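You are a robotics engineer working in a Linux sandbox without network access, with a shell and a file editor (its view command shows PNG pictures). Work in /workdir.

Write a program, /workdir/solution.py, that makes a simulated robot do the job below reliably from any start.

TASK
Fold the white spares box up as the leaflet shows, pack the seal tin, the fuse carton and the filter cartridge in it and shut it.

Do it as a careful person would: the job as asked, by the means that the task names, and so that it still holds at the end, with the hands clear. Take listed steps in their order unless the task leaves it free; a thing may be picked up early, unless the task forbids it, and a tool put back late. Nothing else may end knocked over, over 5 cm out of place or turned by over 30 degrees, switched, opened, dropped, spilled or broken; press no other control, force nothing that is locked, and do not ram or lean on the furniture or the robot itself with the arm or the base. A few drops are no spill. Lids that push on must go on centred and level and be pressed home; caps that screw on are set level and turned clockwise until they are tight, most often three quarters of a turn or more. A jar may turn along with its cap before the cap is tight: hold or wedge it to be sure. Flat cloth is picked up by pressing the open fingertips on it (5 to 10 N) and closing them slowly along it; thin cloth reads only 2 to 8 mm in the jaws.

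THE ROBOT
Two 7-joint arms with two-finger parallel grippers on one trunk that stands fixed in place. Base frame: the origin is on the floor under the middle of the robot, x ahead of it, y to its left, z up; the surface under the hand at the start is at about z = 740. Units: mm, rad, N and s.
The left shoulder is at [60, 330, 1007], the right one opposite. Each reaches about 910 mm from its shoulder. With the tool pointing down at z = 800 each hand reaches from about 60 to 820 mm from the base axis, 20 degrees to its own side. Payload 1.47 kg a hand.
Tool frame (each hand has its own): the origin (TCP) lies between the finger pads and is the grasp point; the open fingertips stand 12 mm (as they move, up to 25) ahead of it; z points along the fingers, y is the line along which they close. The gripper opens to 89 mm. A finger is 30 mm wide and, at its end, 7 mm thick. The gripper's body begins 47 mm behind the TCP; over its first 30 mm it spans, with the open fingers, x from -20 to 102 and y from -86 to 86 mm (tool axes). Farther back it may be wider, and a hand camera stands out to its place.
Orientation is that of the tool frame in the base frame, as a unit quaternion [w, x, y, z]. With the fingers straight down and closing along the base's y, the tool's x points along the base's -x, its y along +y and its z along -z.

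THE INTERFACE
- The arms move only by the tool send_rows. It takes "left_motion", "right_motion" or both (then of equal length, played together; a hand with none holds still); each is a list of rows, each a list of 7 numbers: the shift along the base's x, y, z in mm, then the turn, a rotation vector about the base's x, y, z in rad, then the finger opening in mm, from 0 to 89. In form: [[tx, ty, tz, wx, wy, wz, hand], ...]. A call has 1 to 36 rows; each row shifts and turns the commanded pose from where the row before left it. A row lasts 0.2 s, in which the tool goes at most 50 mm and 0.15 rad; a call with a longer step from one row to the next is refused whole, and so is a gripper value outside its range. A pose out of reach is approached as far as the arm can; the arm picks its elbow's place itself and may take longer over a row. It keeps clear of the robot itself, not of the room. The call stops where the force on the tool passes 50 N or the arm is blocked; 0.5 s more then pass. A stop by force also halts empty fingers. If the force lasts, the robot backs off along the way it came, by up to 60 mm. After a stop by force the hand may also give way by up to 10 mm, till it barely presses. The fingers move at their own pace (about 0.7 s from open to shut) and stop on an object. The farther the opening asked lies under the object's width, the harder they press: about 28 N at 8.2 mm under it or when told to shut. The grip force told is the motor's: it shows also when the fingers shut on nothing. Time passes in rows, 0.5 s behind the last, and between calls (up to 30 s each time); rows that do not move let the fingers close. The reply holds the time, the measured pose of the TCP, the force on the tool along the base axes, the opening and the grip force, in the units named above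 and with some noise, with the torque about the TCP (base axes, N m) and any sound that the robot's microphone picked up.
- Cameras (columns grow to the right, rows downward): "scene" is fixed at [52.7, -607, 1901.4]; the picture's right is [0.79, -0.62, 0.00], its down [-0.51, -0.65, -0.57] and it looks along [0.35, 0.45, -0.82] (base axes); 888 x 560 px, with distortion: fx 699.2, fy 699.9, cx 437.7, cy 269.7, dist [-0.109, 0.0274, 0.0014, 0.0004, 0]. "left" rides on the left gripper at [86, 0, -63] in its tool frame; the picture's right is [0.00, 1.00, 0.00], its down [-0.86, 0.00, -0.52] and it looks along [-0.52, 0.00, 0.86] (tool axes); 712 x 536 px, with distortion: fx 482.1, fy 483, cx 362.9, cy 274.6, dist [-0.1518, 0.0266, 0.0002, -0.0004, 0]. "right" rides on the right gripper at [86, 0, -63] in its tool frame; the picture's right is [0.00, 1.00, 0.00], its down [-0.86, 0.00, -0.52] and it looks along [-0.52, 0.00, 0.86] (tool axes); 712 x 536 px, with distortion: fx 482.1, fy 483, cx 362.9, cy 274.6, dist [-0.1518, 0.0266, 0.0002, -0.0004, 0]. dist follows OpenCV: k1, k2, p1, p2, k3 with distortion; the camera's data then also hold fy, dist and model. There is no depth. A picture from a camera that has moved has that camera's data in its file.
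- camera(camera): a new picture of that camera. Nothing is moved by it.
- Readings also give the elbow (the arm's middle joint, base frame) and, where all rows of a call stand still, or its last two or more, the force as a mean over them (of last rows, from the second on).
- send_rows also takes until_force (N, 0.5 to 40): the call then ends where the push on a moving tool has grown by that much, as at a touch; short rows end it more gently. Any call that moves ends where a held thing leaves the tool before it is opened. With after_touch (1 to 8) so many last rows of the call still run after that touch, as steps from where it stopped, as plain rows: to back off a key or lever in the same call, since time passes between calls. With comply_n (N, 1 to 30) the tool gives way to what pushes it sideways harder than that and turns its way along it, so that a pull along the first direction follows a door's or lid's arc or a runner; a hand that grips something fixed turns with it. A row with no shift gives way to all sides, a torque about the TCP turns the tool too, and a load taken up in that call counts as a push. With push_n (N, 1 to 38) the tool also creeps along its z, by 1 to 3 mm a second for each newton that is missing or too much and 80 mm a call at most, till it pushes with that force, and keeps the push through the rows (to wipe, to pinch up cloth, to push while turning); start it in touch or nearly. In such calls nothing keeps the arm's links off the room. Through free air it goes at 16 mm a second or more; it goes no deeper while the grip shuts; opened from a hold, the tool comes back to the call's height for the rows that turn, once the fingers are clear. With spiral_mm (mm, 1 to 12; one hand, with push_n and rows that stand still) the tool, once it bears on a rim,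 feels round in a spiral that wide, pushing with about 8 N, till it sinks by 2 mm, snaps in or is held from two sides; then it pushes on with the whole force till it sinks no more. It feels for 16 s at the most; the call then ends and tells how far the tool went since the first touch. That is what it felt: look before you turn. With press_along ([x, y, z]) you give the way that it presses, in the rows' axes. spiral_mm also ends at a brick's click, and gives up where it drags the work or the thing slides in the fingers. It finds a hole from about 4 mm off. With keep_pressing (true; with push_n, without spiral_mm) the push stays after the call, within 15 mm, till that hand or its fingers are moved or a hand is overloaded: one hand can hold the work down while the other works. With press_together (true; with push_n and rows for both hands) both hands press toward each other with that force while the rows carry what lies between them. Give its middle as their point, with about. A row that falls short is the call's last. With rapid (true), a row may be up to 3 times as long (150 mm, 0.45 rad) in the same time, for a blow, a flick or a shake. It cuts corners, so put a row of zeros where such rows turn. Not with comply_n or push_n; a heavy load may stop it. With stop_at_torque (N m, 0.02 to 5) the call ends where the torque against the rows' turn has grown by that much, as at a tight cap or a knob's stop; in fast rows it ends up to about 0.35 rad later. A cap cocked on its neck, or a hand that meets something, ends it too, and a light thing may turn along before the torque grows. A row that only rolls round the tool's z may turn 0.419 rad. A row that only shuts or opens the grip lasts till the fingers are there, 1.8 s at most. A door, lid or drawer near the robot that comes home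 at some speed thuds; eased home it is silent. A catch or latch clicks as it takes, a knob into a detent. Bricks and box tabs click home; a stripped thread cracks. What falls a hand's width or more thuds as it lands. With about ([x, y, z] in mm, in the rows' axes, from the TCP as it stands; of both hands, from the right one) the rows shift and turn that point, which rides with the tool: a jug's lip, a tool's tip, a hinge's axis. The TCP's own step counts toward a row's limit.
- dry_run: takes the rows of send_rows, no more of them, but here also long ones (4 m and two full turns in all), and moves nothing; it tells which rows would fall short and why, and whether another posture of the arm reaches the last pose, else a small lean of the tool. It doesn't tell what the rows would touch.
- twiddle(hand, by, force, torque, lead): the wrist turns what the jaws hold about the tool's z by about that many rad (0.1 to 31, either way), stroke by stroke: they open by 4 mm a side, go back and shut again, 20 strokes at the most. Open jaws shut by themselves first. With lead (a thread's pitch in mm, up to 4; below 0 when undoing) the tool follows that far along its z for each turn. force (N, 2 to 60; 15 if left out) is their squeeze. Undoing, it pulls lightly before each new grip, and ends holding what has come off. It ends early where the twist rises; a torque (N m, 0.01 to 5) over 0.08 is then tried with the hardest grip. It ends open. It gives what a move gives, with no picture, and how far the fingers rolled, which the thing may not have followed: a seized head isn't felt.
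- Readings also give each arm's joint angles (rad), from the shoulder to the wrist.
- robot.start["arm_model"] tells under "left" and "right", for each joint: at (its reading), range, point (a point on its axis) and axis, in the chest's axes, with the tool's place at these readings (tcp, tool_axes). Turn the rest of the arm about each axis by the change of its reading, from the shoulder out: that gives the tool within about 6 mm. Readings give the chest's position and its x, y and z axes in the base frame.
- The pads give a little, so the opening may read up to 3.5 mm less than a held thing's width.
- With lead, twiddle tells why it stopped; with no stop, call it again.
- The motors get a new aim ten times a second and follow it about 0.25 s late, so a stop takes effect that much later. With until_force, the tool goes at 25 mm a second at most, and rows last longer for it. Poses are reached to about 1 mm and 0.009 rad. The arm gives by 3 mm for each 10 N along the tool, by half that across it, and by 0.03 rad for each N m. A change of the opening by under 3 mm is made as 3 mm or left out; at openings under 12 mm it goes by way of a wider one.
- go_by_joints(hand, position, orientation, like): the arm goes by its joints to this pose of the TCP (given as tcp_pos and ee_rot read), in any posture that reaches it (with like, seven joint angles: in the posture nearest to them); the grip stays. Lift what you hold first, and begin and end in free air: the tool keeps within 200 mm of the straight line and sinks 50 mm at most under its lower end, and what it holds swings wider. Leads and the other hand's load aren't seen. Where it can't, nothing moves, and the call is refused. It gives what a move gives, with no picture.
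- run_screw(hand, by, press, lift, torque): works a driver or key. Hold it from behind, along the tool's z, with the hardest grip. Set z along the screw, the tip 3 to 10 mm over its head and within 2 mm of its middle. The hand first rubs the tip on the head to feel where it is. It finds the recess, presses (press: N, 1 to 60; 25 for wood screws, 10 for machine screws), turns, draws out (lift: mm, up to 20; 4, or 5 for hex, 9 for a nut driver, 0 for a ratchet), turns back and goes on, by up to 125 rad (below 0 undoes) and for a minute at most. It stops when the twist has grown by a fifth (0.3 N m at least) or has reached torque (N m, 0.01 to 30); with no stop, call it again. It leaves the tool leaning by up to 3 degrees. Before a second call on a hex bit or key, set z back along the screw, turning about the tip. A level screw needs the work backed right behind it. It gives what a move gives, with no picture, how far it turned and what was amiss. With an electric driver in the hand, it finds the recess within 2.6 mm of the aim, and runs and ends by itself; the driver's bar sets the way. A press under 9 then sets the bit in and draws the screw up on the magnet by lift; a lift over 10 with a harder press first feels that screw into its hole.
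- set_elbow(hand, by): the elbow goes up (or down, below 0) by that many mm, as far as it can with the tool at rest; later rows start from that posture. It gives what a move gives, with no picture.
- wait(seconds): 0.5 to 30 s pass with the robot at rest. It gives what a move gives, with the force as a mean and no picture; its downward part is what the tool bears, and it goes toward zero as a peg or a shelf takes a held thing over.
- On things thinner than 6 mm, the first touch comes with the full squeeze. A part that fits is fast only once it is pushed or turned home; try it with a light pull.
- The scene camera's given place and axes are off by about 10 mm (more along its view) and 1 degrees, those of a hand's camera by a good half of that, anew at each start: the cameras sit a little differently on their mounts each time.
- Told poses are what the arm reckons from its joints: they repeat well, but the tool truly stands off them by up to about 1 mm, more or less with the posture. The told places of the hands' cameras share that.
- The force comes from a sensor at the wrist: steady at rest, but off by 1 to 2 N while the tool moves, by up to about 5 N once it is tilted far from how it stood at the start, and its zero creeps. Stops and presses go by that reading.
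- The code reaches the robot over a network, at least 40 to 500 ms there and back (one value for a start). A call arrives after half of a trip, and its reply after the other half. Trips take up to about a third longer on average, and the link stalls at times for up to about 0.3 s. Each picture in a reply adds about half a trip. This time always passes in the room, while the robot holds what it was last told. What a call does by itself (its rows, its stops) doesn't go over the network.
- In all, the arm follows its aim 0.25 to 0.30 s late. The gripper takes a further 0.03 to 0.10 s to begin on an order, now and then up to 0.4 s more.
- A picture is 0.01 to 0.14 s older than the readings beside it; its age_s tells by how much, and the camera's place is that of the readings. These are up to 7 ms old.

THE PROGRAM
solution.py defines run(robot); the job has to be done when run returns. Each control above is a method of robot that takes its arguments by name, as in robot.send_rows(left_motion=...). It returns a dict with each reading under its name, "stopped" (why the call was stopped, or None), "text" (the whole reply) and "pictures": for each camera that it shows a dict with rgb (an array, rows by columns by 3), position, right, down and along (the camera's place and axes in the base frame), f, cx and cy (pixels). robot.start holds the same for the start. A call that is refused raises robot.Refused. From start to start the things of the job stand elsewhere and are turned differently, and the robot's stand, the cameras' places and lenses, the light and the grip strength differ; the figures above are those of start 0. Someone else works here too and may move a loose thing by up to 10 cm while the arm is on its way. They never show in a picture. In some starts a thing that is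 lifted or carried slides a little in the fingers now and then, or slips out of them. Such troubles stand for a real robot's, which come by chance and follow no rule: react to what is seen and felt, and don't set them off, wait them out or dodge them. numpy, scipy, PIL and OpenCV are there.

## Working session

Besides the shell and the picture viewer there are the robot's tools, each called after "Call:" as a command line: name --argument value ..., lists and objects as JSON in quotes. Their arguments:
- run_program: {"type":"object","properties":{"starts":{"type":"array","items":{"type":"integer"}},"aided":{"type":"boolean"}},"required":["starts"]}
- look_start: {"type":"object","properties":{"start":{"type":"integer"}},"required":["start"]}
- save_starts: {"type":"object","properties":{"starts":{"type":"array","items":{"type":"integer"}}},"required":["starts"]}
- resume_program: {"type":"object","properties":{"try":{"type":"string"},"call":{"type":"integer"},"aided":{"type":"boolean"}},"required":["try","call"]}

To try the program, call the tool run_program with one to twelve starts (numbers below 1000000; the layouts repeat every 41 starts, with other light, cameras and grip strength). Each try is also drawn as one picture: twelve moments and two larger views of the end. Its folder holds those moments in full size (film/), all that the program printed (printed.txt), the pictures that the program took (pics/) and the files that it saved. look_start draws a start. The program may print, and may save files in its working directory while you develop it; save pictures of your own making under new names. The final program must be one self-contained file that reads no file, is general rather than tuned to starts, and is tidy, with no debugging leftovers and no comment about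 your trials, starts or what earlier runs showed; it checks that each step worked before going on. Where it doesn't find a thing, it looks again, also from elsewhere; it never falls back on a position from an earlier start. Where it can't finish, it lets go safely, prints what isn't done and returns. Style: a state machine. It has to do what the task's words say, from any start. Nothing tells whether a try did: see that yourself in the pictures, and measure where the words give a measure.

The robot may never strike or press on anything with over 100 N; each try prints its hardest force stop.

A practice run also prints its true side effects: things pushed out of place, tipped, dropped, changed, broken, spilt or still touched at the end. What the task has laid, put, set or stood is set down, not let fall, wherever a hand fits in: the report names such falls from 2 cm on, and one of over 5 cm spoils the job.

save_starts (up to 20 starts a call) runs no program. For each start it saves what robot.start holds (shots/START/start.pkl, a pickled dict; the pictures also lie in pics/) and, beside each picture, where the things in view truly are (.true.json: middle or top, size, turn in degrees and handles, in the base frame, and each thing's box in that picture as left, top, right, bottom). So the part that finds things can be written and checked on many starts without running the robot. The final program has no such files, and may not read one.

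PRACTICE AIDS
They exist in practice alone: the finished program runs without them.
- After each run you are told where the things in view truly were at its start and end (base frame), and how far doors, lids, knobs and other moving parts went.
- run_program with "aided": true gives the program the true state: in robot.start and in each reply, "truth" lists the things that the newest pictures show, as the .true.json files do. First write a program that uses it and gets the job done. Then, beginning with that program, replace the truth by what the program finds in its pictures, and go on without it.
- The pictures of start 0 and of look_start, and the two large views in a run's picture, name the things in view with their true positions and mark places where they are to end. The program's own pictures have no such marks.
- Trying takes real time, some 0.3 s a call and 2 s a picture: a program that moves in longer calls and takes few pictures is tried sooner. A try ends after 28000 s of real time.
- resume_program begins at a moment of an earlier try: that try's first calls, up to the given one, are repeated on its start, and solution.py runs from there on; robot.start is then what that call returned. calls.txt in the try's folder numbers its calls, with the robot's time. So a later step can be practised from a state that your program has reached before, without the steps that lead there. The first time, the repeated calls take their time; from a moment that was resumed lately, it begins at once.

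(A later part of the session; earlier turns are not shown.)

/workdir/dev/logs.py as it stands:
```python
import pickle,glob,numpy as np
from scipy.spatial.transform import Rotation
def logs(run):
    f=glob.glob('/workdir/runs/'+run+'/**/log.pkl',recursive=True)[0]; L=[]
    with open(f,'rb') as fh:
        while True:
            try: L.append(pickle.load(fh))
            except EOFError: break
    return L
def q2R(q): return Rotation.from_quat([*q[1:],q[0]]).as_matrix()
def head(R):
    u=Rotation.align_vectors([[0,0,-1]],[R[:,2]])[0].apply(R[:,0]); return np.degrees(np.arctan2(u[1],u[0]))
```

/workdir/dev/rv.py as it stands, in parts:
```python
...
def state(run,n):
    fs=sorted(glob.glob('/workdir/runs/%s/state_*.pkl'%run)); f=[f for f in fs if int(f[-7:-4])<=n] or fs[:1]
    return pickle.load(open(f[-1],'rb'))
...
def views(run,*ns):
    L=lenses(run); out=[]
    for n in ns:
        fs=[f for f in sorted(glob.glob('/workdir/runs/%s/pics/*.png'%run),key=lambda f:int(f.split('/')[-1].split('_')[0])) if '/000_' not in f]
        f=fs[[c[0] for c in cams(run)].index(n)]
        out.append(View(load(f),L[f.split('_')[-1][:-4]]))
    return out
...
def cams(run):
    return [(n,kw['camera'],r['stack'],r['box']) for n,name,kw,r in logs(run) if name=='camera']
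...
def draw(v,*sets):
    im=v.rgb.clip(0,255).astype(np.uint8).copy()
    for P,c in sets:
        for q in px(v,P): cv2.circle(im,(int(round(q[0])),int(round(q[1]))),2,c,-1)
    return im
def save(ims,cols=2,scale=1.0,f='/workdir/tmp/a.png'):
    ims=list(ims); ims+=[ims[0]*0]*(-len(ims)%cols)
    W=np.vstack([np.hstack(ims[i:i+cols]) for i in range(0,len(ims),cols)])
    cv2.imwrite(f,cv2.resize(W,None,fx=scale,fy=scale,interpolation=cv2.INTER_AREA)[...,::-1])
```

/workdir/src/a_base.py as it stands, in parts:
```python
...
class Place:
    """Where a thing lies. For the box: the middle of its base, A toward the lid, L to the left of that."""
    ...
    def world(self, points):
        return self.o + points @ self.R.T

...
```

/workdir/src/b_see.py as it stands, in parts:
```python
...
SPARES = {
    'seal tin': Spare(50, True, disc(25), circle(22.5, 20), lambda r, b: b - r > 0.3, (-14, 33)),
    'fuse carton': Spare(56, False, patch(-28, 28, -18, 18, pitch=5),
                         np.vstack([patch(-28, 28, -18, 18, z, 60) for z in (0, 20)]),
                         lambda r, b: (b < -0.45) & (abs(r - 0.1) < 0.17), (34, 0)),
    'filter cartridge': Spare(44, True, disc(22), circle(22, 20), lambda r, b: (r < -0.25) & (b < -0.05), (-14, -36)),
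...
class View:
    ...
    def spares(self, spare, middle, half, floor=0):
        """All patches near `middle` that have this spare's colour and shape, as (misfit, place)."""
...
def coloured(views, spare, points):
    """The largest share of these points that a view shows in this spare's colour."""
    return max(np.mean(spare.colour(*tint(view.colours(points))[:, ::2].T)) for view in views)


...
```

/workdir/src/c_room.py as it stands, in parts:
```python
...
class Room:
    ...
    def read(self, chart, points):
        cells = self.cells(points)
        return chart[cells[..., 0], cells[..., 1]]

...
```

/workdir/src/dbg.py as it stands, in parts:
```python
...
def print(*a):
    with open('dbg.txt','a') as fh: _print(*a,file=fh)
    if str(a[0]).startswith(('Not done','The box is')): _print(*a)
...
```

```bash
cd /workdir && ls runs/051_start1 | head -30; grep -n -A22 "^def roll_inner_wall" old/src_049/d_fold.py; grep -n -A14 "^def press_tabs" old/src_049/d_fold.py; for r in 051_start0 051_start1 051_start2 051_start4 050_start0 050_start1 050_start2 050_start4; do echo == $r; python dev/log.py $r 100 260 | grep -E "roll_inner|press_tabs" | head -12 | cut -c1-200; done
```

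```text
calls.txt
dbg.txt
film
film.png
log.pkl
pics
printed.txt
room.pkl
solution.py
state_013.pkl
state_024.pkl
state_029.pkl
state_062.pkl
state_069.pkl
state_101.pkl
state_108.pkl
state_134.pkl
state_141.pkl
state_164.pkl
state_171.pkl
state_190.pkl
state_192.pkl
state_201.pkl
state_222.pkl
state_224.pkl
state_234.pkl
state_253.pkl
state_255.pkl
state_265.pkl
== 051_start0
== 051_start1
147 t289 roll_front.roll_inner_wall |r -160,-0,61 f=-0,1,1 w59.0   | LBE=81 RBE=79 RFE=88 RS=92
148 t294 roll_front.roll_inner_wall |r -51,-0,54 f=-0,1,2 w62.3   | FW=90 IW=21 LBE=86 LFE=90 RBE=84 RFE=90 WT=53
149 t297 roll_front.roll_inner_wall |r -54,-0,16 f=-0,1,3 w32.4 STOP  | IW=64 LBE=88 RBE=89 RS=90 WT=82
150 t298 roll_front.roll_inner_wall |r -53,-0,16 f=-2,-0,1 w32.8   | 
151 t302 roll_front.roll_inner_wall |r -63,-0,5 f=-0,-1,0 w9.4   | IW=110 LBE=92 RBE=93 WT=70 @477,142,-3
152 t303 press_tabs.press |r -62,3,2 f=-4,-11,26 w9.7   | IW=109 LBE=93 WT=71 @477,143,-3
153 t304 press_tabs.press |r -62,3,2 f=1,1,25 w9.7   | 
154 t306 press_tabs.press |r -62,3,2 f=-2,-6,32 w9.7   | 
155 t307 press_tabs.release |r -64,0,6 f=-1,-0,-3 w9.4   | BW=1 LBE=92 RBE=92 @475,142,-3 TILT1
156 t308 roll_front.press_tabs |r -61,0,10 f=0,1,0 w45.7   | IW=108 WT=70 @476,141,-3
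157 t311 roll_front.press_tabs |r -61,0,60 f=-0,1,0 w0.0   | FW=51 IW=66 LFE=89 RFE=87 WT=47
158 t313 press_tabs.press |r -60,1,53 f=-3,-10,24 w0.0   | FW=50 IW=72 RBE=93 RFE=90 WT=50 @476,142,-3
== 051_start2
163 t303 roll_front.roll_inner_wall |r -161,-1,61 f=0,-0,0 w61.5   | LBE=80 RBE=80
164 t307 roll_front.roll_inner_wall |r -51,0,54 f=-1,1,1 w61.5   | FW=90 IW=10 LBE=82 LFE=90 RBE=83 RFE=90 WT=63
165 t310 roll_front.roll_inner_wall |r -53,0,18 f=1,1,3 w34.0   | IW=45 LBE=83 RBE=86 WT=98
166 t315 roll_front.roll_inner_wall |r -64,0,5 f=-3,-1,1 w9.5   | IW=110 LBE=88 RBE=89 RS=91 WT=71 @443,159,-1
167 t316 press_tabs.press |r -63,2,3 f=-6,-11,27 w9.5   | IW=104 LBE=89 RBE=90 RS=90 WT=76 @444,160,-2
168 t318 press_tabs.press |r -63,2,2 f=-1,3,25 w9.5   | 
169 t319 press_tabs.press |r -63,2,2 f=-5,-8,34 w9.5   | 
170 t320 press_tabs.release |r -63,-0,7 f=-1,-0,-4 w9.5   | BW=1 LBE=90 RBE=91 @444,158,-1 TILT2
171 t322 roll_front.press_tabs |r -62,1,10 f=-0,0,0 w44.5   | IW=102 LBE=89 RBE=90 WT=77 @443,158,-1
172 t324 roll_front.press_tabs |r -62,1,60 f=-1,0,0 w0.0   | 
173 t326 press_tabs.press |r -60,1,53 f=-3,-10,24 w0.0  click, click | IW=88 WT=91
174 t327 press_tabs.press |r -61,1,53 f=1,3,21 w0.0   | IW=86 WT=93
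== 051_start4
160 t281 roll_front.roll_inner_wall |r -160,-1,61 f=0,-0,-0 w59.2   | 
161 t285 roll_front.roll_inner_wall |r -50,-0,54 f=-1,1,1 w61.9   | FW=90 IW=27 LBE=88 LFE=90 RBE=88 RFE=90 WT=48
162 t288 roll_front.roll_inner_wall |r -52,0,18 f=1,-0,3 w33.1   | FW=89 IW=64 LBE=90 LS=91 RBE=89 WT=81 @486,111,-5
163 t291 roll_front.roll_inner_wall |r -62,-0,5 f=-1,0,-0 w9.2   | FW=90 IW=110 LBE=91 LS=90 RBE=92 WT=70 @488,111,-5
164 t293 press_tabs.press |r -61,2,4 f=-5,-12,30 w9.2   | IW=109 LBE=93 RBE=93 WT=71 @489,113,-6
165 t294 press_tabs.press |r -61,2,4 f=3,7,24 w9.2   | IW=107 RBE=92 WT=73
166 t295 press_tabs.press |r -61,2,3 f=-4,-9,34 w9.2   | IW=103 LS=91 RBE=93 WT=77
167 t296 press_tabs.release |r -63,-0,7 f=0,2,-3 w9.2   | BW=1 LBE=91 LS=90 RBE=91 WT=78 @487,111,-5 TILT1
168 t297 roll_front.press_tabs |r -61,-0,10 f=-0,-0,0 w45.1   | IW=102 WT=77
169 t300 roll_front.press_tabs |r -62,-0,58 f=0,-0,-0 w0.0   | 
170 t302 press_tabs.press |r -60,1,53 f=-2,-9,24 w0.0  click, click | IW=93 WT=86 @487,112,-5
171 t303 press_tabs.press |r -61,1,53 f=1,1,22 w0.0   | IW=91 WT=88
== 050_start0
126 t283 roll_front.roll_inner_wall |r -160,1,61 f=0,0,1 w59.3   | RS=92
127 t287 roll_front.roll_inner_wall |r -50,-0,54 f=-1,0,2 w62.0   | FW=90 IW=19 LBE=79 LFE=90 RBE=86 RFE=90 WT=55 TILT1
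128 t290 roll_front.roll_inner_wall |r -53,0,21 f=1,-0,3 w30.4   | IW=75 LBE=80 RBE=88 WT=71 @453,154,6
129 t295 roll_front.roll_inner_wall |r -62,-1,6 f=1,-0,0 w9.4   | IW=111 LBE=82 RBE=91 WT=70 @454,155,7 TILT1
130 t296 roll_front.press_tabs |r -62,-0,9 f=2,-0,0 w25.7   | BW=2 FW=89 IW=104 WT=65 @453,155,7 TILT2
131 t300 roll_front.press_tabs |r -65,-1,56 f=-2,-0,-4 w15.2   | BW=14 IW=108 LBE=84 LS=90 RBE=87 RS=91 WT=61 @441,153,7 TILT14
132 t302 press_tabs.press |r -64,-1,31 f=-1,2,-4 w10.5   | BW=3 FW=90 IW=110 LBE=90 RBE=92 RS=92 WT=69 @450,155,7 TILT3
133 t304 press_tabs.press |r -62,2,24 f=-6,-10,25 w9.4   | LBE=93 RBE=95 WT=70 @454,157,6
134 t305 press_tabs.press |r -61,2,24 f=3,6,19 w9.4   | LS=91 @455,158,6
135 t307 press_tabs.release |r -63,-1,29 f=-0,1,-3 w9.8   | IW=112 LBE=90 LS=90 RBE=93 WT=68 @452,155,7 TILT2
136 t308 press_tabs.press |r -61,3,23 f=-5,-7,28 w9.4   | LBE=94 RBE=96 @455,158,6
137 t310 press_tabs.press |r -61,3,23 f=0,1,32 w9.4   | IW=111 WT=69
== 050_start1
142 t276 roll_front.roll_inner_wall |r -160,1,61 f=0,1,1 w59.0   | RFE=88 RS=92
143 t280 roll_front.roll_inner_wall |r -51,0,54 f=-1,1,2 w61.9   | FW=90 IW=15 LBE=83 LFE=90 RBE=82 RFE=90 WT=58
144 t283 roll_front.roll_inner_wall |r -54,1,21 f=0,3,1 w31.3 STOP  | FW=89 IW=49 LBE=84 RBE=83 WT=94
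145 t284 roll_front.roll_inner_wall |r -54,1,21 f=-0,3,2 w31.3   | 
146 t288 roll_front.roll_inner_wall |r -64,0,5 f=-3,-1,-0 w9.4   | FW=90 IW=110 LBE=88 RBE=85 WT=70 @479,143,-2
147 t290 roll_front.press_tabs |r -62,0,9 f=-0,0,-0 w25.2   | IW=109 @480,143,-2
148 t292 roll_front.press_tabs |r -62,0,57 f=-0,1,0 w0.0   | 
149 t294 press_tabs.press |r -62,1,55 f=-4,-11,26 w0.0   | IW=108
150 t295 press_tabs.press |r -62,0,55 f=2,6,21 w0.0   | RBE=86
151 t296 press_tabs.press |r -62,0,55 f=-3,-4,29 w0.0   | @480,144,-2
152 t298 press_tabs.release |r -63,-0,60 f=-0,0,-0 w0.0   | RBE=85
153 t299 press_tabs.press |r -62,2,55 f=-6,-14,31 w0.0   | LBE=89 RBE=86
== 050_start2
162 t289 roll_front.roll_inner_wall |r -160,-0,61 f=-1,0,0 w59.8   | 
163 t293 roll_front.roll_inner_wall |r -50,0,54 f=-1,-0,1 w62.9   | FW=90 IW=12 LBE=77 LFE=90 RBE=79 RFE=90 WT=62
164 t296 roll_front.roll_inner_wall |r -54,0,21 f=-0,1,2 w30.9   | IW=59 LBE=78 RBE=81 WT=86 @442,160,-1
165 t300 roll_front.roll_inner_wall |r -64,0,5 f=-3,0,0 w9.2   | IW=110 LBE=79 RBE=83 WT=70 @443,160,-1 TILT1
166 t301 roll_front.press_tabs |r -61,0,8 f=1,1,1 w24.8   | FW=89 IW=100 WT=68
167 t304 roll_front.press_tabs |r -65,0,57 f=-3,-1,0 w9.5   | BW=6 FW=90 IW=118 LS=91 RBE=84 WT=60 @437,161,-1 TILT6
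168 t305 press_tabs.press |r -64,1,44 f=-6,-8,20 w9.2   | IW=114 LBE=82 LS=92 RBE=87 WT=66 @443,162,-1
169 t306 press_tabs.press |r -64,2,44 f=-2,1,23 w9.2   | 
170 t308 press_tabs.release |r -63,-0,51 f=-0,1,-1 w9.2   | BW=3 IW=117 LBE=83 RBE=88 WT=62 @441,161,-1 TILT3
171 t309 press_tabs.press |r -64,1,44 f=-7,-12,28 w9.2   | IW=115 RBE=87 WT=65 @443,162,-1
172 t311 press_tabs.press |r -64,2,43 f=0,3,30 w9.2   | IW=114 RBE=88 WT=66
173 t312 press_tabs.release |r -63,0,49 f=0,1,-2 w9.5   | BW=2 IW=116 LBE=84 WT=63 @442,160,-1 TILT3
== 050_start4
```

```bash
cd /workdir && grep -A19 "^def roll_inner_wall" runs/051_start1/solution.py; sed -n 112,124p runs/052_start0/calls.txt | cut -c1-150; cat dev/rv.py; ls dev tmp | head -80
```

```text
def roll_inner_wall(arms, box):
    """Rolls the inner wall over the ears with one finger, while the other one backs the front wall."""
    def inner(out, z, lean, g):
        return front_wall(box).pad(out, z, lean, g, -1)

    def round_crease(t, r):
        out, z = -8 - r * cos(t) - MID * sin(t), 53 - r * sin(t) + MID * cos(t)
        lean = np.interp(t, [0, 30, 65], [30, 22, 0])
        return inner(out, z, lean, (2.5 - out) / cos(lean))

    arms.go('right', inner(66, 74, 25, 60), step=25)
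    arms.go('right', *(inner(*p, 28, 62) for p in [(48, 74), (24, 78), (0, 78), (-25, 75), (-44, 68)]), step=7)
    arms.go('right', *(round_crease(t, 37 + t / 12) for t in range(-10, 61, 10)), step=5)
    squeeze = [(-31, 19, 34), (-33, 13, 36), (-35, 6, 38), (-27, 6, 30), (-20, 6, 22), (-4.5, 6, 0)]
    arms.go('right', *(inner(out, z, 0, g) for out, z, g in squeeze), step=3, rest=2)
    if arms.width('right') > 13:
        raise Trouble('the inner wall did not come down')


def on_front_wall(box, z, g, l=0, camera=-1):
112 241.7 s send_rows
113 243.9 s send_rows
114 248.1 s send_rows
115 251.1 s send_rows
116 252.6 s send_rows
117 257.5 s send_rows
118 258.6 s go_by_joints
119 260.0 s go_by_joints
120 260.4 s camera
121 260.8 s camera
122 265.7 s send_rows
123 266.0 s camera
124 267.5 s send_rows
# helpers to replay a run's pictures
import sys,pickle; sys.path.insert(0,'/workdir/dev')
from data import *
exec(''.join(open(f).read() for f in sorted(glob.glob('/workdir/src/[a-f]_*.py'))))
def state(run,n):
    fs=sorted(glob.glob('/workdir/runs/%s/state_*.pkl'%run)); f=[f for f in fs if int(f[-7:-4])<=n] or fs[:1]
    return pickle.load(open(f[-1],'rb'))
def lenses(run,n=999):
    L={h:Lens() for h in HANDS}
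    for h,(fix,gain) in state(run,n)['lens'].items(): L[h].fix,L[h].gain=fix,gain
    return L
def views(run,*ns):
    L=lenses(run); out=[]
    for n in ns:
        fs=[f for f in sorted(glob.glob('/workdir/runs/%s/pics/*.png'%run),key=lambda f:int(f.split('/')[-1].split('_')[0])) if '/000_' not in f]
        f=fs[[c[0] for c in cams(run)].index(n)]
        out.append(View(load(f),L[f.split('_')[-1][:-4]]))
    return out
from functools import lru_cache
@lru_cache
def cams(run):
    return [(n,kw['camera'],r['stack'],r['box']) for n,name,kw,r in logs(run) if name=='camera']
def px(v,P):
    x,y,_=np.moveaxis(v.sights(P),-1,0); k1,k2,p1,p2,k3=v.dist; r2=x*x+y*y; rad=1+r2*(k1+r2*k2)
    return np.stack([v.focal[0]*x*rad+v.centre[0],v.focal[1]*y*rad+v.centre[1]],-1)[r2<1.7]
def draw(v,*sets):
    im=v.rgb.clip(0,255).astype(np.uint8).copy()
    for P,c in sets:
        for q in px(v,P): cv2.circle(im,(int(round(q[0])),int(round(q[1]))),2,c,-1)
    return im
def save(ims,cols=2,scale=1.0,f='/workdir/tmp/a.png'):
    ims=list(ims); ims+=[ims[0]*0]*(-len(ims)%cols)
    W=np.vstack([np.hstack(ims[i:i+cols]) for i in range(0,len(ims),cols)])
    cv2.imwrite(f,cv2.resize(W,None,fx=scale,fy=scale,interpolation=cv2.INTER_AREA)[...,::-1])
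dev:
cam.py
clear.py
data.py
e1.py
e2.py
e3.py
e4.py
e5.py
e6.py
e7.py
ed.py
g1.py
g2.py
geo.py
layouts.py
lg.py
lib.py
log.py
log0.py
logs.py
m.py
mk.sh
ops.py
r.py
res.py
rv.py
sum.sh
t.py
v1.py
v2.py
v3.py
v4.py
v5.py
v6.py

tmp:
a.png
b.png
e.py
h0.png
h1.png
h2.png
h3.png
h4.png
h5.png
h6.png
h7.png
h8.png
layouts.png
leaf.png
m.png
r009.png
r012.png
r014.png
rect000.png
rect003.png
rect006.png
resume.py
scenes0.png
scenes12.png
scenes18.png
scenes24.png
scenes6.png
t.py
t1.py
t2.py
```

```bash
cd /workdir && python dev/log.py 052_start2 207 242 | cut -c1-230; python dev/log.py 052_start2 317 345 | cut -c1-260;  python dev/log.py 052_start4 345 374 | cut -c1-260
```

```text
207 t394 roll_front.press_tabs |r -61,0,60 f=-0,0,0 w0.0   | 
208 t395 travel.release |l 69,0,41 f=0,0,2 w69.4 STOP  | LBE=71 LS=89 RBE=74 RS=89 @430,148,3
209 t396 travel.release |l 69,1,59 f=-0,0,-0 w68.7   | 
210 t401 look.travel |l -80,94,341 f=-1,1,-0 w88.7 |r -78,-95,341 f=-0,0,1 w88.4   | 
211 t402 look.settle |l -80,94,341 f=-1,0,-0 w88.7   | 
212 t405 look.settle |r -79,-94,341 f=-0,-0,0 w88.4   | 
215 t409 take.travel |l 12,225,358 f=-0,0,-1 w88.7 |r 27,-279,79 f=0,1,0 w73.1   | 
218 t411 pack.take |r 26,-279,29 f=-0,1,0 w62.6   | tin@532,-74,10
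219 t412 take.lower |r 26,-280,9 f=-0,1,1 w62.6   | 
220 t414 take.shift |r 26,-280,6 f=-0,0,0 w41.1   | 
221 t417 back_off.travel |l -41,274,359 f=-0,0,-0 w88.7 |r -85,-564,359 f=0,0,0 w88.4   | 
222 t418 back_off.settle |l -40,274,359 f=-0,0,-0 w88.7   | 
223 t420 back_off.settle |r -84,-565,359 f=-0,1,0 w88.4   | 
224 t423 look.travel |l -76,97,341 f=-0,1,-0 w88.7 |r -85,-92,340 f=0,0,0 w88.4   | 
225 t424 look.settle |l -75,96,341 f=-0,0,-0 w88.7   | 
226 t425 look.settle |r -85,-92,340 f=-0,0,1 w88.4   | 
229 t429 take.travel |l 12,225,357 f=-0,0,-0 w88.7 |r 88,-226,81 f=-0,1,1 w75.1   | 
232 t431 pack.take |r 88,-226,30 f=-0,1,0 w62.6   | 
233 t432 take.lower |r 89,-226,9 f=-0,0,1 w62.6   | 
234 t434 take.shift |r 88,-226,7 f=0,0,1 w49.6   | tin@533,-73,10
235 t438 pack.carry |r -14,34,71 f=-1,1,1 w49.6   | tin@416,181,74
237 t440 set_down.carry |r -13,33,35 f=-0,1,0 w49.6   | tin@417,181,38
238 t443 set_down.lower |r -14,34,10 f=-0,1,1 w49.6 STOP  | tin@417,181,13
239 t445 set_down.shift |r -14,34,11 f=-0,1,1 w56.8   | 
240 t446 pack.set_down |r -14,33,101 f=-0,1,0 w88.7   | 
318 t590 raise_lid.travel |l 214,75,62 f=0,0,0 w29.9 |r -62,-54,70 f=1,0,0 w32.3   | 
319 t592 raise_lid.pinch_front |r -63,-56,31 f=1,0,0 w32.3   | 
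320 t594 raise_lid.pinch_front |r -63,-56,31 f=1,-0,1 w9.5   | IW=98 @460,23,90 tin@426,12,13 cart@459,58,13 cart@495,10,13
321 t595 raise_lid.swing_lid |l 173,76,22 f=1,0,0 w29.9   | @459,23,90
322 t597 raise_lid.swing_lid |l 174,76,23 f=2,3,0 w2.7   | LLW=90 @461,23,90 tin@427,12,13 cart@461,58,13 cart@496,9,13
323 t602 raise_lid.swing_lid |l 151,76,70 f=-2,2,-0 w3.1   | BW=6 IW=101 LBE=72 LLW=89 lid=30 WT=80 @459,26,90 TILT3 tin@425,15,18 cart@459,61,19 cart@495,12,16
324 t604 raise_lid.swing_lid |l 152,75,69 f=1,0,0 w29.9   | lid=18 WT=79 @457,23,90 TILT2 tin@424,12,17 cart@457,58,16 cart@494,10,15
325 t605 raise_lid.swing_lid |l 171,76,127 f=1,0,0 w29.9   | @458,23,90 cart@458,58,16
326 t607 unpinch.shift |r -62,-55,31 f=1,-0,0 w31.6   | IW=100 lid=17 WT=80 @458,23,91 tin@425,11,13 cart@458,57,13 cart@495,10,13
327 t608 unpinch.shift |r -63,-55,71 f=1,0,0 w31.6   | 
328 t612 bring_lid_over.travel |l 273,1,65 f=-0,1,1 w0.0 |r -52,0,89 f=1,0,1 w40.5   | 
329 t613 hold.shift |r -52,-0,75 f=1,0,0 w40.5   | 
330 t615 hold.press |r -51,-1,64 f=-4,8,25 w39.1   | IW=99 LFE=91
331 t616 hold.press |r -52,-1,64 f=2,-1,18 w38.8   | IW=98 LFE=90 WT=81
332 t621 close_lid.bring_lid_over |l 108,0,143 f=1,-0,1 w0.0   | IW=96 lid=80 WT=83 @459,20,90 tin@425,9,13 cart@458,55,13 cart@495,7,13
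333 t625 close_lid.bring_lid_over |l 128,0,10 f=1,-0,0 w0.0   | BW=5 lid=69
334 t629 close_lid.bring_lid_over |l 72,0,35 f=1,1,-0 w0.0   | BW=3 FW=89 IW=92 lid=58 LF=49 WT=87 @457,-72,90 tin@423,-74,13 cart@458,-32,13 cart@494,-81,13
335 t631 close_lid.bring_lid_over |l 65,1,70 f=1,0,-0 w70.0   | BW=6 lid=69 @456,-92,89 TILT1 tin@422,-94,14 cart@457,-52,15 cart@493,-101,14
336 t632 bring_lid_over.release |r -51,0,58 f=1,1,0 w39.4   | BW=4 lid=62 @455,-110,89 tin@421,-113,13 cart@457,-71,13 cart@492,-121,13
337 t635 close_lid.bring_lid_over |r -130,0,113 f=1,0,0 w39.4   | lid=61 @455,-113,89 tin@421,-115,13 cart@457,-73,13 cart@492,-123,13
338 t636 tuck_lid.tuck_in |l 39,-0,58 f=1,0,-0 w70.0   | BW=3 lid=58 @454,-143,88 tin@421,-145,13 cart@457,-104,13 cart@491,-154,13
339 t640 tuck_lid.tuck_in |r -55,-0,77 f=0,-0,0 w39.4   | lid=57 @454,-144,88 tin@420,-146,13 cart@456,-105,13 cart@491,-155,13
340 t643 tuck_lid.tuck_in |l 39,0,44 f=1,0,-0 w70.0 |r -58,0,52 f=1,-0,0 w39.4   | BW=2 lid=53 @454,-146,88 tin@420,-147,13 cart@456,-106,13 cart@491,-156,13
341 t644 tuck_lid.tuck_in |r -100,-0,59 f=0,-0,-0 w39.4   | tin@420,-148,13 cart@456,-107,13 cart@491,-157,13
342 t646 tuck_in.shift |l 54,1,89 f=1,0,0 w70.0   | lid=52
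343 t648 press_lid.travel |l 134,1,119 f=1,0,0 w70.0 |r -40,0,100 f=1,-0,-0 w39.4   | lid=41
344 t651 press_lid.lower |r -40,0,49 f=1,-0,0 w39.4   | 
345 t653 press_lid.shift |r -40,0,110 f=1,0,0 w39.4   | 
346 t616 raise_lid.travel |l 213,75,61 f=0,-0,0 w30.0 |r -63,-55,69 f=0,-0,-0 w31.6   | 
347 t618 raise_lid.pinch_front |r -62,-55,31 f=0,-0,-0 w31.6   | 
348 t620 raise_lid.pinch_front |r -62,-55,31 f=-0,-0,-0 w9.6   | IW=99 @458,-7,90 tin@425,-18,13 cart@458,28,13 cart@494,-20,13
349 t621 raise_lid.swing_lid |l 174,75,23 f=-0,0,0 w30.0   | tin@425,-17,13
350 t623 raise_lid.swing_lid |l 174,75,23 f=0,1,0 w2.9   | LLW=90 @459,-7,89 tin@426,-18,13 cart@459,28,13 cart@495,-21,13
351 t628 raise_lid.swing_lid |l 153,76,70 f=2,2,1 w2.9   | BW=27 IW=102 LBE=82 RS=90 WT=79 @459,-7,90 cart@494,-21,13
352 t629 raise_lid.swing_lid |l 153,74,70 f=0,-0,0 w30.0   | BW=19 LBE=80 LLW=88 lid=2 @458,-7,90 tin@425,-18,13 cart@458,27,13
353 t631 raise_lid.swing_lid |l 172,75,127 f=0,0,0 w30.0   | @459,-7,90 tin@426,-18,13 cart@459,27,13
354 t632 unpinch.shift |r -63,-56,32 f=-0,-0,-0 w31.6   | IW=100
355 t633 unpinch.shift |r -63,-55,71 f=0,0,-1 w31.6   | 
356 t637 bring_lid_over.travel |l 273,1,66 f=0,-0,1 w0.0 |r -52,-0,89 f=-0,-0,-1 w40.4   | 
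357 t638 hold.shift |r -52,-1,76 f=0,-0,-1 w40.4   | 
358 t640 hold.press |r -52,-1,64 f=-2,7,21 w41.5   | 
359 t641 hold.press |r -53,-1,64 f=1,-1,17 w40.8   | 
360 t646 close_lid.bring_lid_over |l 107,0,142 f=1,-0,1 w0.0   | FW=91 IW=99 lid=52 RS=89 WT=80 @460,-13,90 tin@427,-24,13 cart@460,21,13 cart@496,-27,13
361 t650 close_lid.bring_lid_over |l 128,-0,11 f=1,-0,0 w0.0   | BW=24 LBE=81 lid=41 cart@460,22,13 cart@496,-26,13
362 t653 close_lid.bring_lid_over |l 71,-1,37 f=3,2,5 w0.0   | BW=82 LBE=89 lid=29 RBE=89 @461,-13,90
363 t655 close_lid.bring_lid_over |l 64,-0,70 f=1,-1,1 w69.6   | BW=87 IW=98 lid=43 LF=48 WT=81
364 t656 bring_lid_over.release |r -52,0,73 f=0,0,-0 w39.6 STOP  | BW=86 FW=90 lid=44
365 t657 bring_lid_over.release |r -51,-6,84 f=0,-0,-1 w39.6   | cart@496,-27,13
366 t659 close_lid.bring_lid_over |r -130,1,113 f=0,-0,-1 w39.6   | BW=84 lid=46 @460,-15,90 tin@427,-25,13 cart@460,20,13 cart@496,-28,13
367 t661 tuck_lid.tuck_in |l 39,-0,59 f=1,0,2 w70.0   | BW=86 lid=54 @460,-37,90 tin@427,-47,13 cart@460,-2,13 cart@496,-50,13
368 t664 tuck_lid.tuck_in |r -55,1,76 f=-2,-1,-0 w39.6   | BW=78 lid=58 LF=132 @461,-37,90 tin@428,-47,13 cart@461,-2,13 cart@497,-50,13
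369 t667 tuck_lid.tuck_in |l 40,-1,47 f=1,-0,5 w72.5 |r -58,1,52 f=-1,-0,-0 w39.6   | BW=79 LF=125
370 t669 tuck_lid.tuck_in |r -100,1,59 f=0,-0,-0 w39.6   | BW=57 LBE=87 lid=33 RBE=87 @460,-99,90 tin@427,-109,13 cart@460,-63,13 cart@496,-112,13
371 t671 tuck_in.shift |l 54,0,88 f=1,0,0 w70.3   | lid=32 LF=71 @460,-100,90 tin@427,-110,13 cart@460,-64,13 cart@496,-113,13
372 t672 press_lid.travel |l 134,0,119 f=0,-0,0 w70.3 |r -40,1,99 f=0,0,-1 w39.6   | BW=44 LBE=86 lid=29 RBE=86
373 t676 press_lid.lower |r -40,1,49 f=0,-0,-1 w39.6   | BW=43 LBE=85 lid=28 RBE=85
374 t677 press_lid.shift |r -40,1,110 f=-0,-0,-1 w39.6   | 
```

```bash
cd /workdir && python dev/log.py 052_start2 182 209 | cut -c1-230; python - <<'E'
import sys; sys.path.insert(0,'/workdir/dev')
from logs import *
for n,name,kw,r in logs('052_start2'):
    if n in(208,209): print(n,kw,r['stopped'])
E
python - <<'E'
exec(open('/workdir/dev/rv.py').read())
ims=[]
for run,ns in (('052_start2',(216,217)),('052_start4',(218,219))):
    print([c[:3] for c in cams(run) if 205<c[0]<222])
    S=state(run,ns[0]-5)
    P=Place(*S['spares']['seal tin']).world(SPARES['seal tin'].body)+Z*20
    for v in views(run,*ns):
        print(coloured([v],SPARES['seal tin'],P), [(round(m,2),p.o.round()) for m,p in v.spares(SPARES['seal tin'],P.mean(0),130)])
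        ims.append(draw(v,(P[:36],(255,0,0))))
save(ims)
E
```

```text
182 t344 roll_front.roll_inner_wall |r -60,0,17 f=1,-2,9 w18.4   | FW=89 IW=83 LBE=89 RBE=88 RS=91 WT=83 @444,164,-2
183 t345 back_off.release |l 69,-1,43 f=0,0,3 w71.1   | IW=86 LBE=86 LS=90 RBE=85 RS=92 WT=81 @444,165,-1
184 t347 let_go.shift |r -60,1,18 f=1,-0,2 w34.0   | FW=88 IW=75 WT=78
185 t353 back_off.travel |l -76,257,357 f=-0,0,-0 w88.7 |r -53,-584,353 f=-0,-0,1 w88.7  thud | IW=46 LFE=80 LS=78 WT=52 @450,153,0
186 t354 back_off.settle |l -76,257,359 f=-1,0,-0 w88.7   | 
187 t358 back_off.settle |r -49,-583,359 f=-0,0,0 w88.7   | 
188 t362 look.travel |l -83,93,340 f=-1,0,-0 w88.7 |r -78,-96,340 f=0,-0,0 w88.7   | FW=49 LBE=82 RBE=80 RFE=81 RS=77
189 t363 look.settle |l -83,94,340 f=-1,0,-0 w88.7   | 
190 t364 look.settle |r -77,-95,340 f=0,-0,0 w88.7   | 
193 t369 roll_front.travel |l 68,-1,80 f=-0,0,0 w88.7 |r -159,-0,99 f=-0,-0,0 w59.2   | 
195 t370 roll_front.hold_sides |l 68,1,60 f=-1,0,0 w88.7   | 
196 t372 roll_front.hold_sides |l 68,0,50 f=-0,1,2 w68.0   | FW=48 LFE=84 LS=87 RBE=79 RFE=83 RS=86
197 t374 hold_sides.press |l 70,-0,44 f=-1,1,8 w70.0   | LBE=80 LFE=88 LS=92 RBE=78 RFE=88 RS=92 TILT1
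198 t376 roll_front.roll_inner_wall |r -161,0,61 f=-0,-0,0 w59.2   | LBE=81 RBE=79
199 t380 roll_front.roll_inner_wall |r -51,1,54 f=-2,1,1 w62.6   | FW=74 LBE=87 LFE=89 RBE=87 RFE=89 WT=53 @451,153,0
200 t382 roll_front.roll_inner_wall |r -53,0,20 f=1,0,3 w31.3   | FW=87 IW=82 LBE=89 LFE=90 RBE=90 RFE=90 WT=66 @452,153,0
201 t385 roll_front.roll_inner_wall |r -62,1,15 f=-0,0,8 w9.2   | FW=90 IW=110 LBE=90 LS=90 WT=70
202 t386 press_tabs.press |r -63,2,12 f=-4,-11,28 w9.2  click, click | IW=100 WT=81 @452,154,0
203 t388 press_tabs.press |r -62,3,10 f=1,5,28 w9.2   | IW=99
204 t389 press_tabs.press |r -63,3,7 f=-1,-2,31 w9.2   | WT=82
205 t390 press_tabs.release |r -64,0,13 f=-1,1,-4 w9.5   | BW=1 LBE=88 RBE=89 @450,151,0 TILT2
206 t391 roll_front.press_tabs |r -61,1,18 f=-1,0,1 w44.5   | IW=98 LBE=89 RBE=90 RS=91 @451,152,0
207 t394 roll_front.press_tabs |r -61,0,60 f=-0,0,0 w0.0   | 
208 t395 travel.release |l 69,0,41 f=0,0,2 w69.4 STOP  | LBE=71 LS=89 RBE=74 RS=89 @430,148,3
209 t396 travel.release |l 69,1,59 f=-0,0,-0 w68.7   | 
208 {'left_motion': [[0.0, 0.0, 8.0625, 0.0, 0.0, 0.0, 70.0], [0.0, 0.0, 8.0625, 0.0, 0.0, 0.0, 70.0]]} stopped in row 2 (left hand): the held thing left the tool; the commanded pose is now the measured one
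209 {'left_motion': [[0.6999999999999318, -0.19999999999998863, 9.262500000000045, -0.0018627841379498641, -0.0030976410409923145, 0.001255854469814831, 70.0], [0.7000000000000455, -0.19999999999998863, 9.262499999999932, -0.0018627841379498654, -0.003097641040992298, 0.0012558544698148292, 70.0]]} None
[(213, 'left', ['inspect_tray', 'locate', 'look', 'view']), (214, 'right', ['inspect_tray', 'locate', 'look', 'view']), (216, 'right', ['pack', 'take', 'revisit', 'view']), (217, 'left', ['pack', 'take', 'revisit', 'view'])]
0.3333333333333333 [(np.float64(3.03), array([ 470., -130.,  740.]))]
0.5 [(np.float64(0.3), array([ 472., -130.,  740.]))]
[(215, 'left', ['inspect_tray', 'locate', 'look', 'view']), (216, 'right', ['inspect_tray', 'locate', 'look', 'view']), (218, 'right', ['pack', 'take', 'revisit', 'view']), (219, 'left', ['pack', 'take', 'revisit', 'view'])]
0.3333333333333333 [(np.float64(1.87), array([ 595., -247.,  740.]))]
0.4861111111111111 [(np.float64(0.29), array([ 594., -243.,  740.]))]
```

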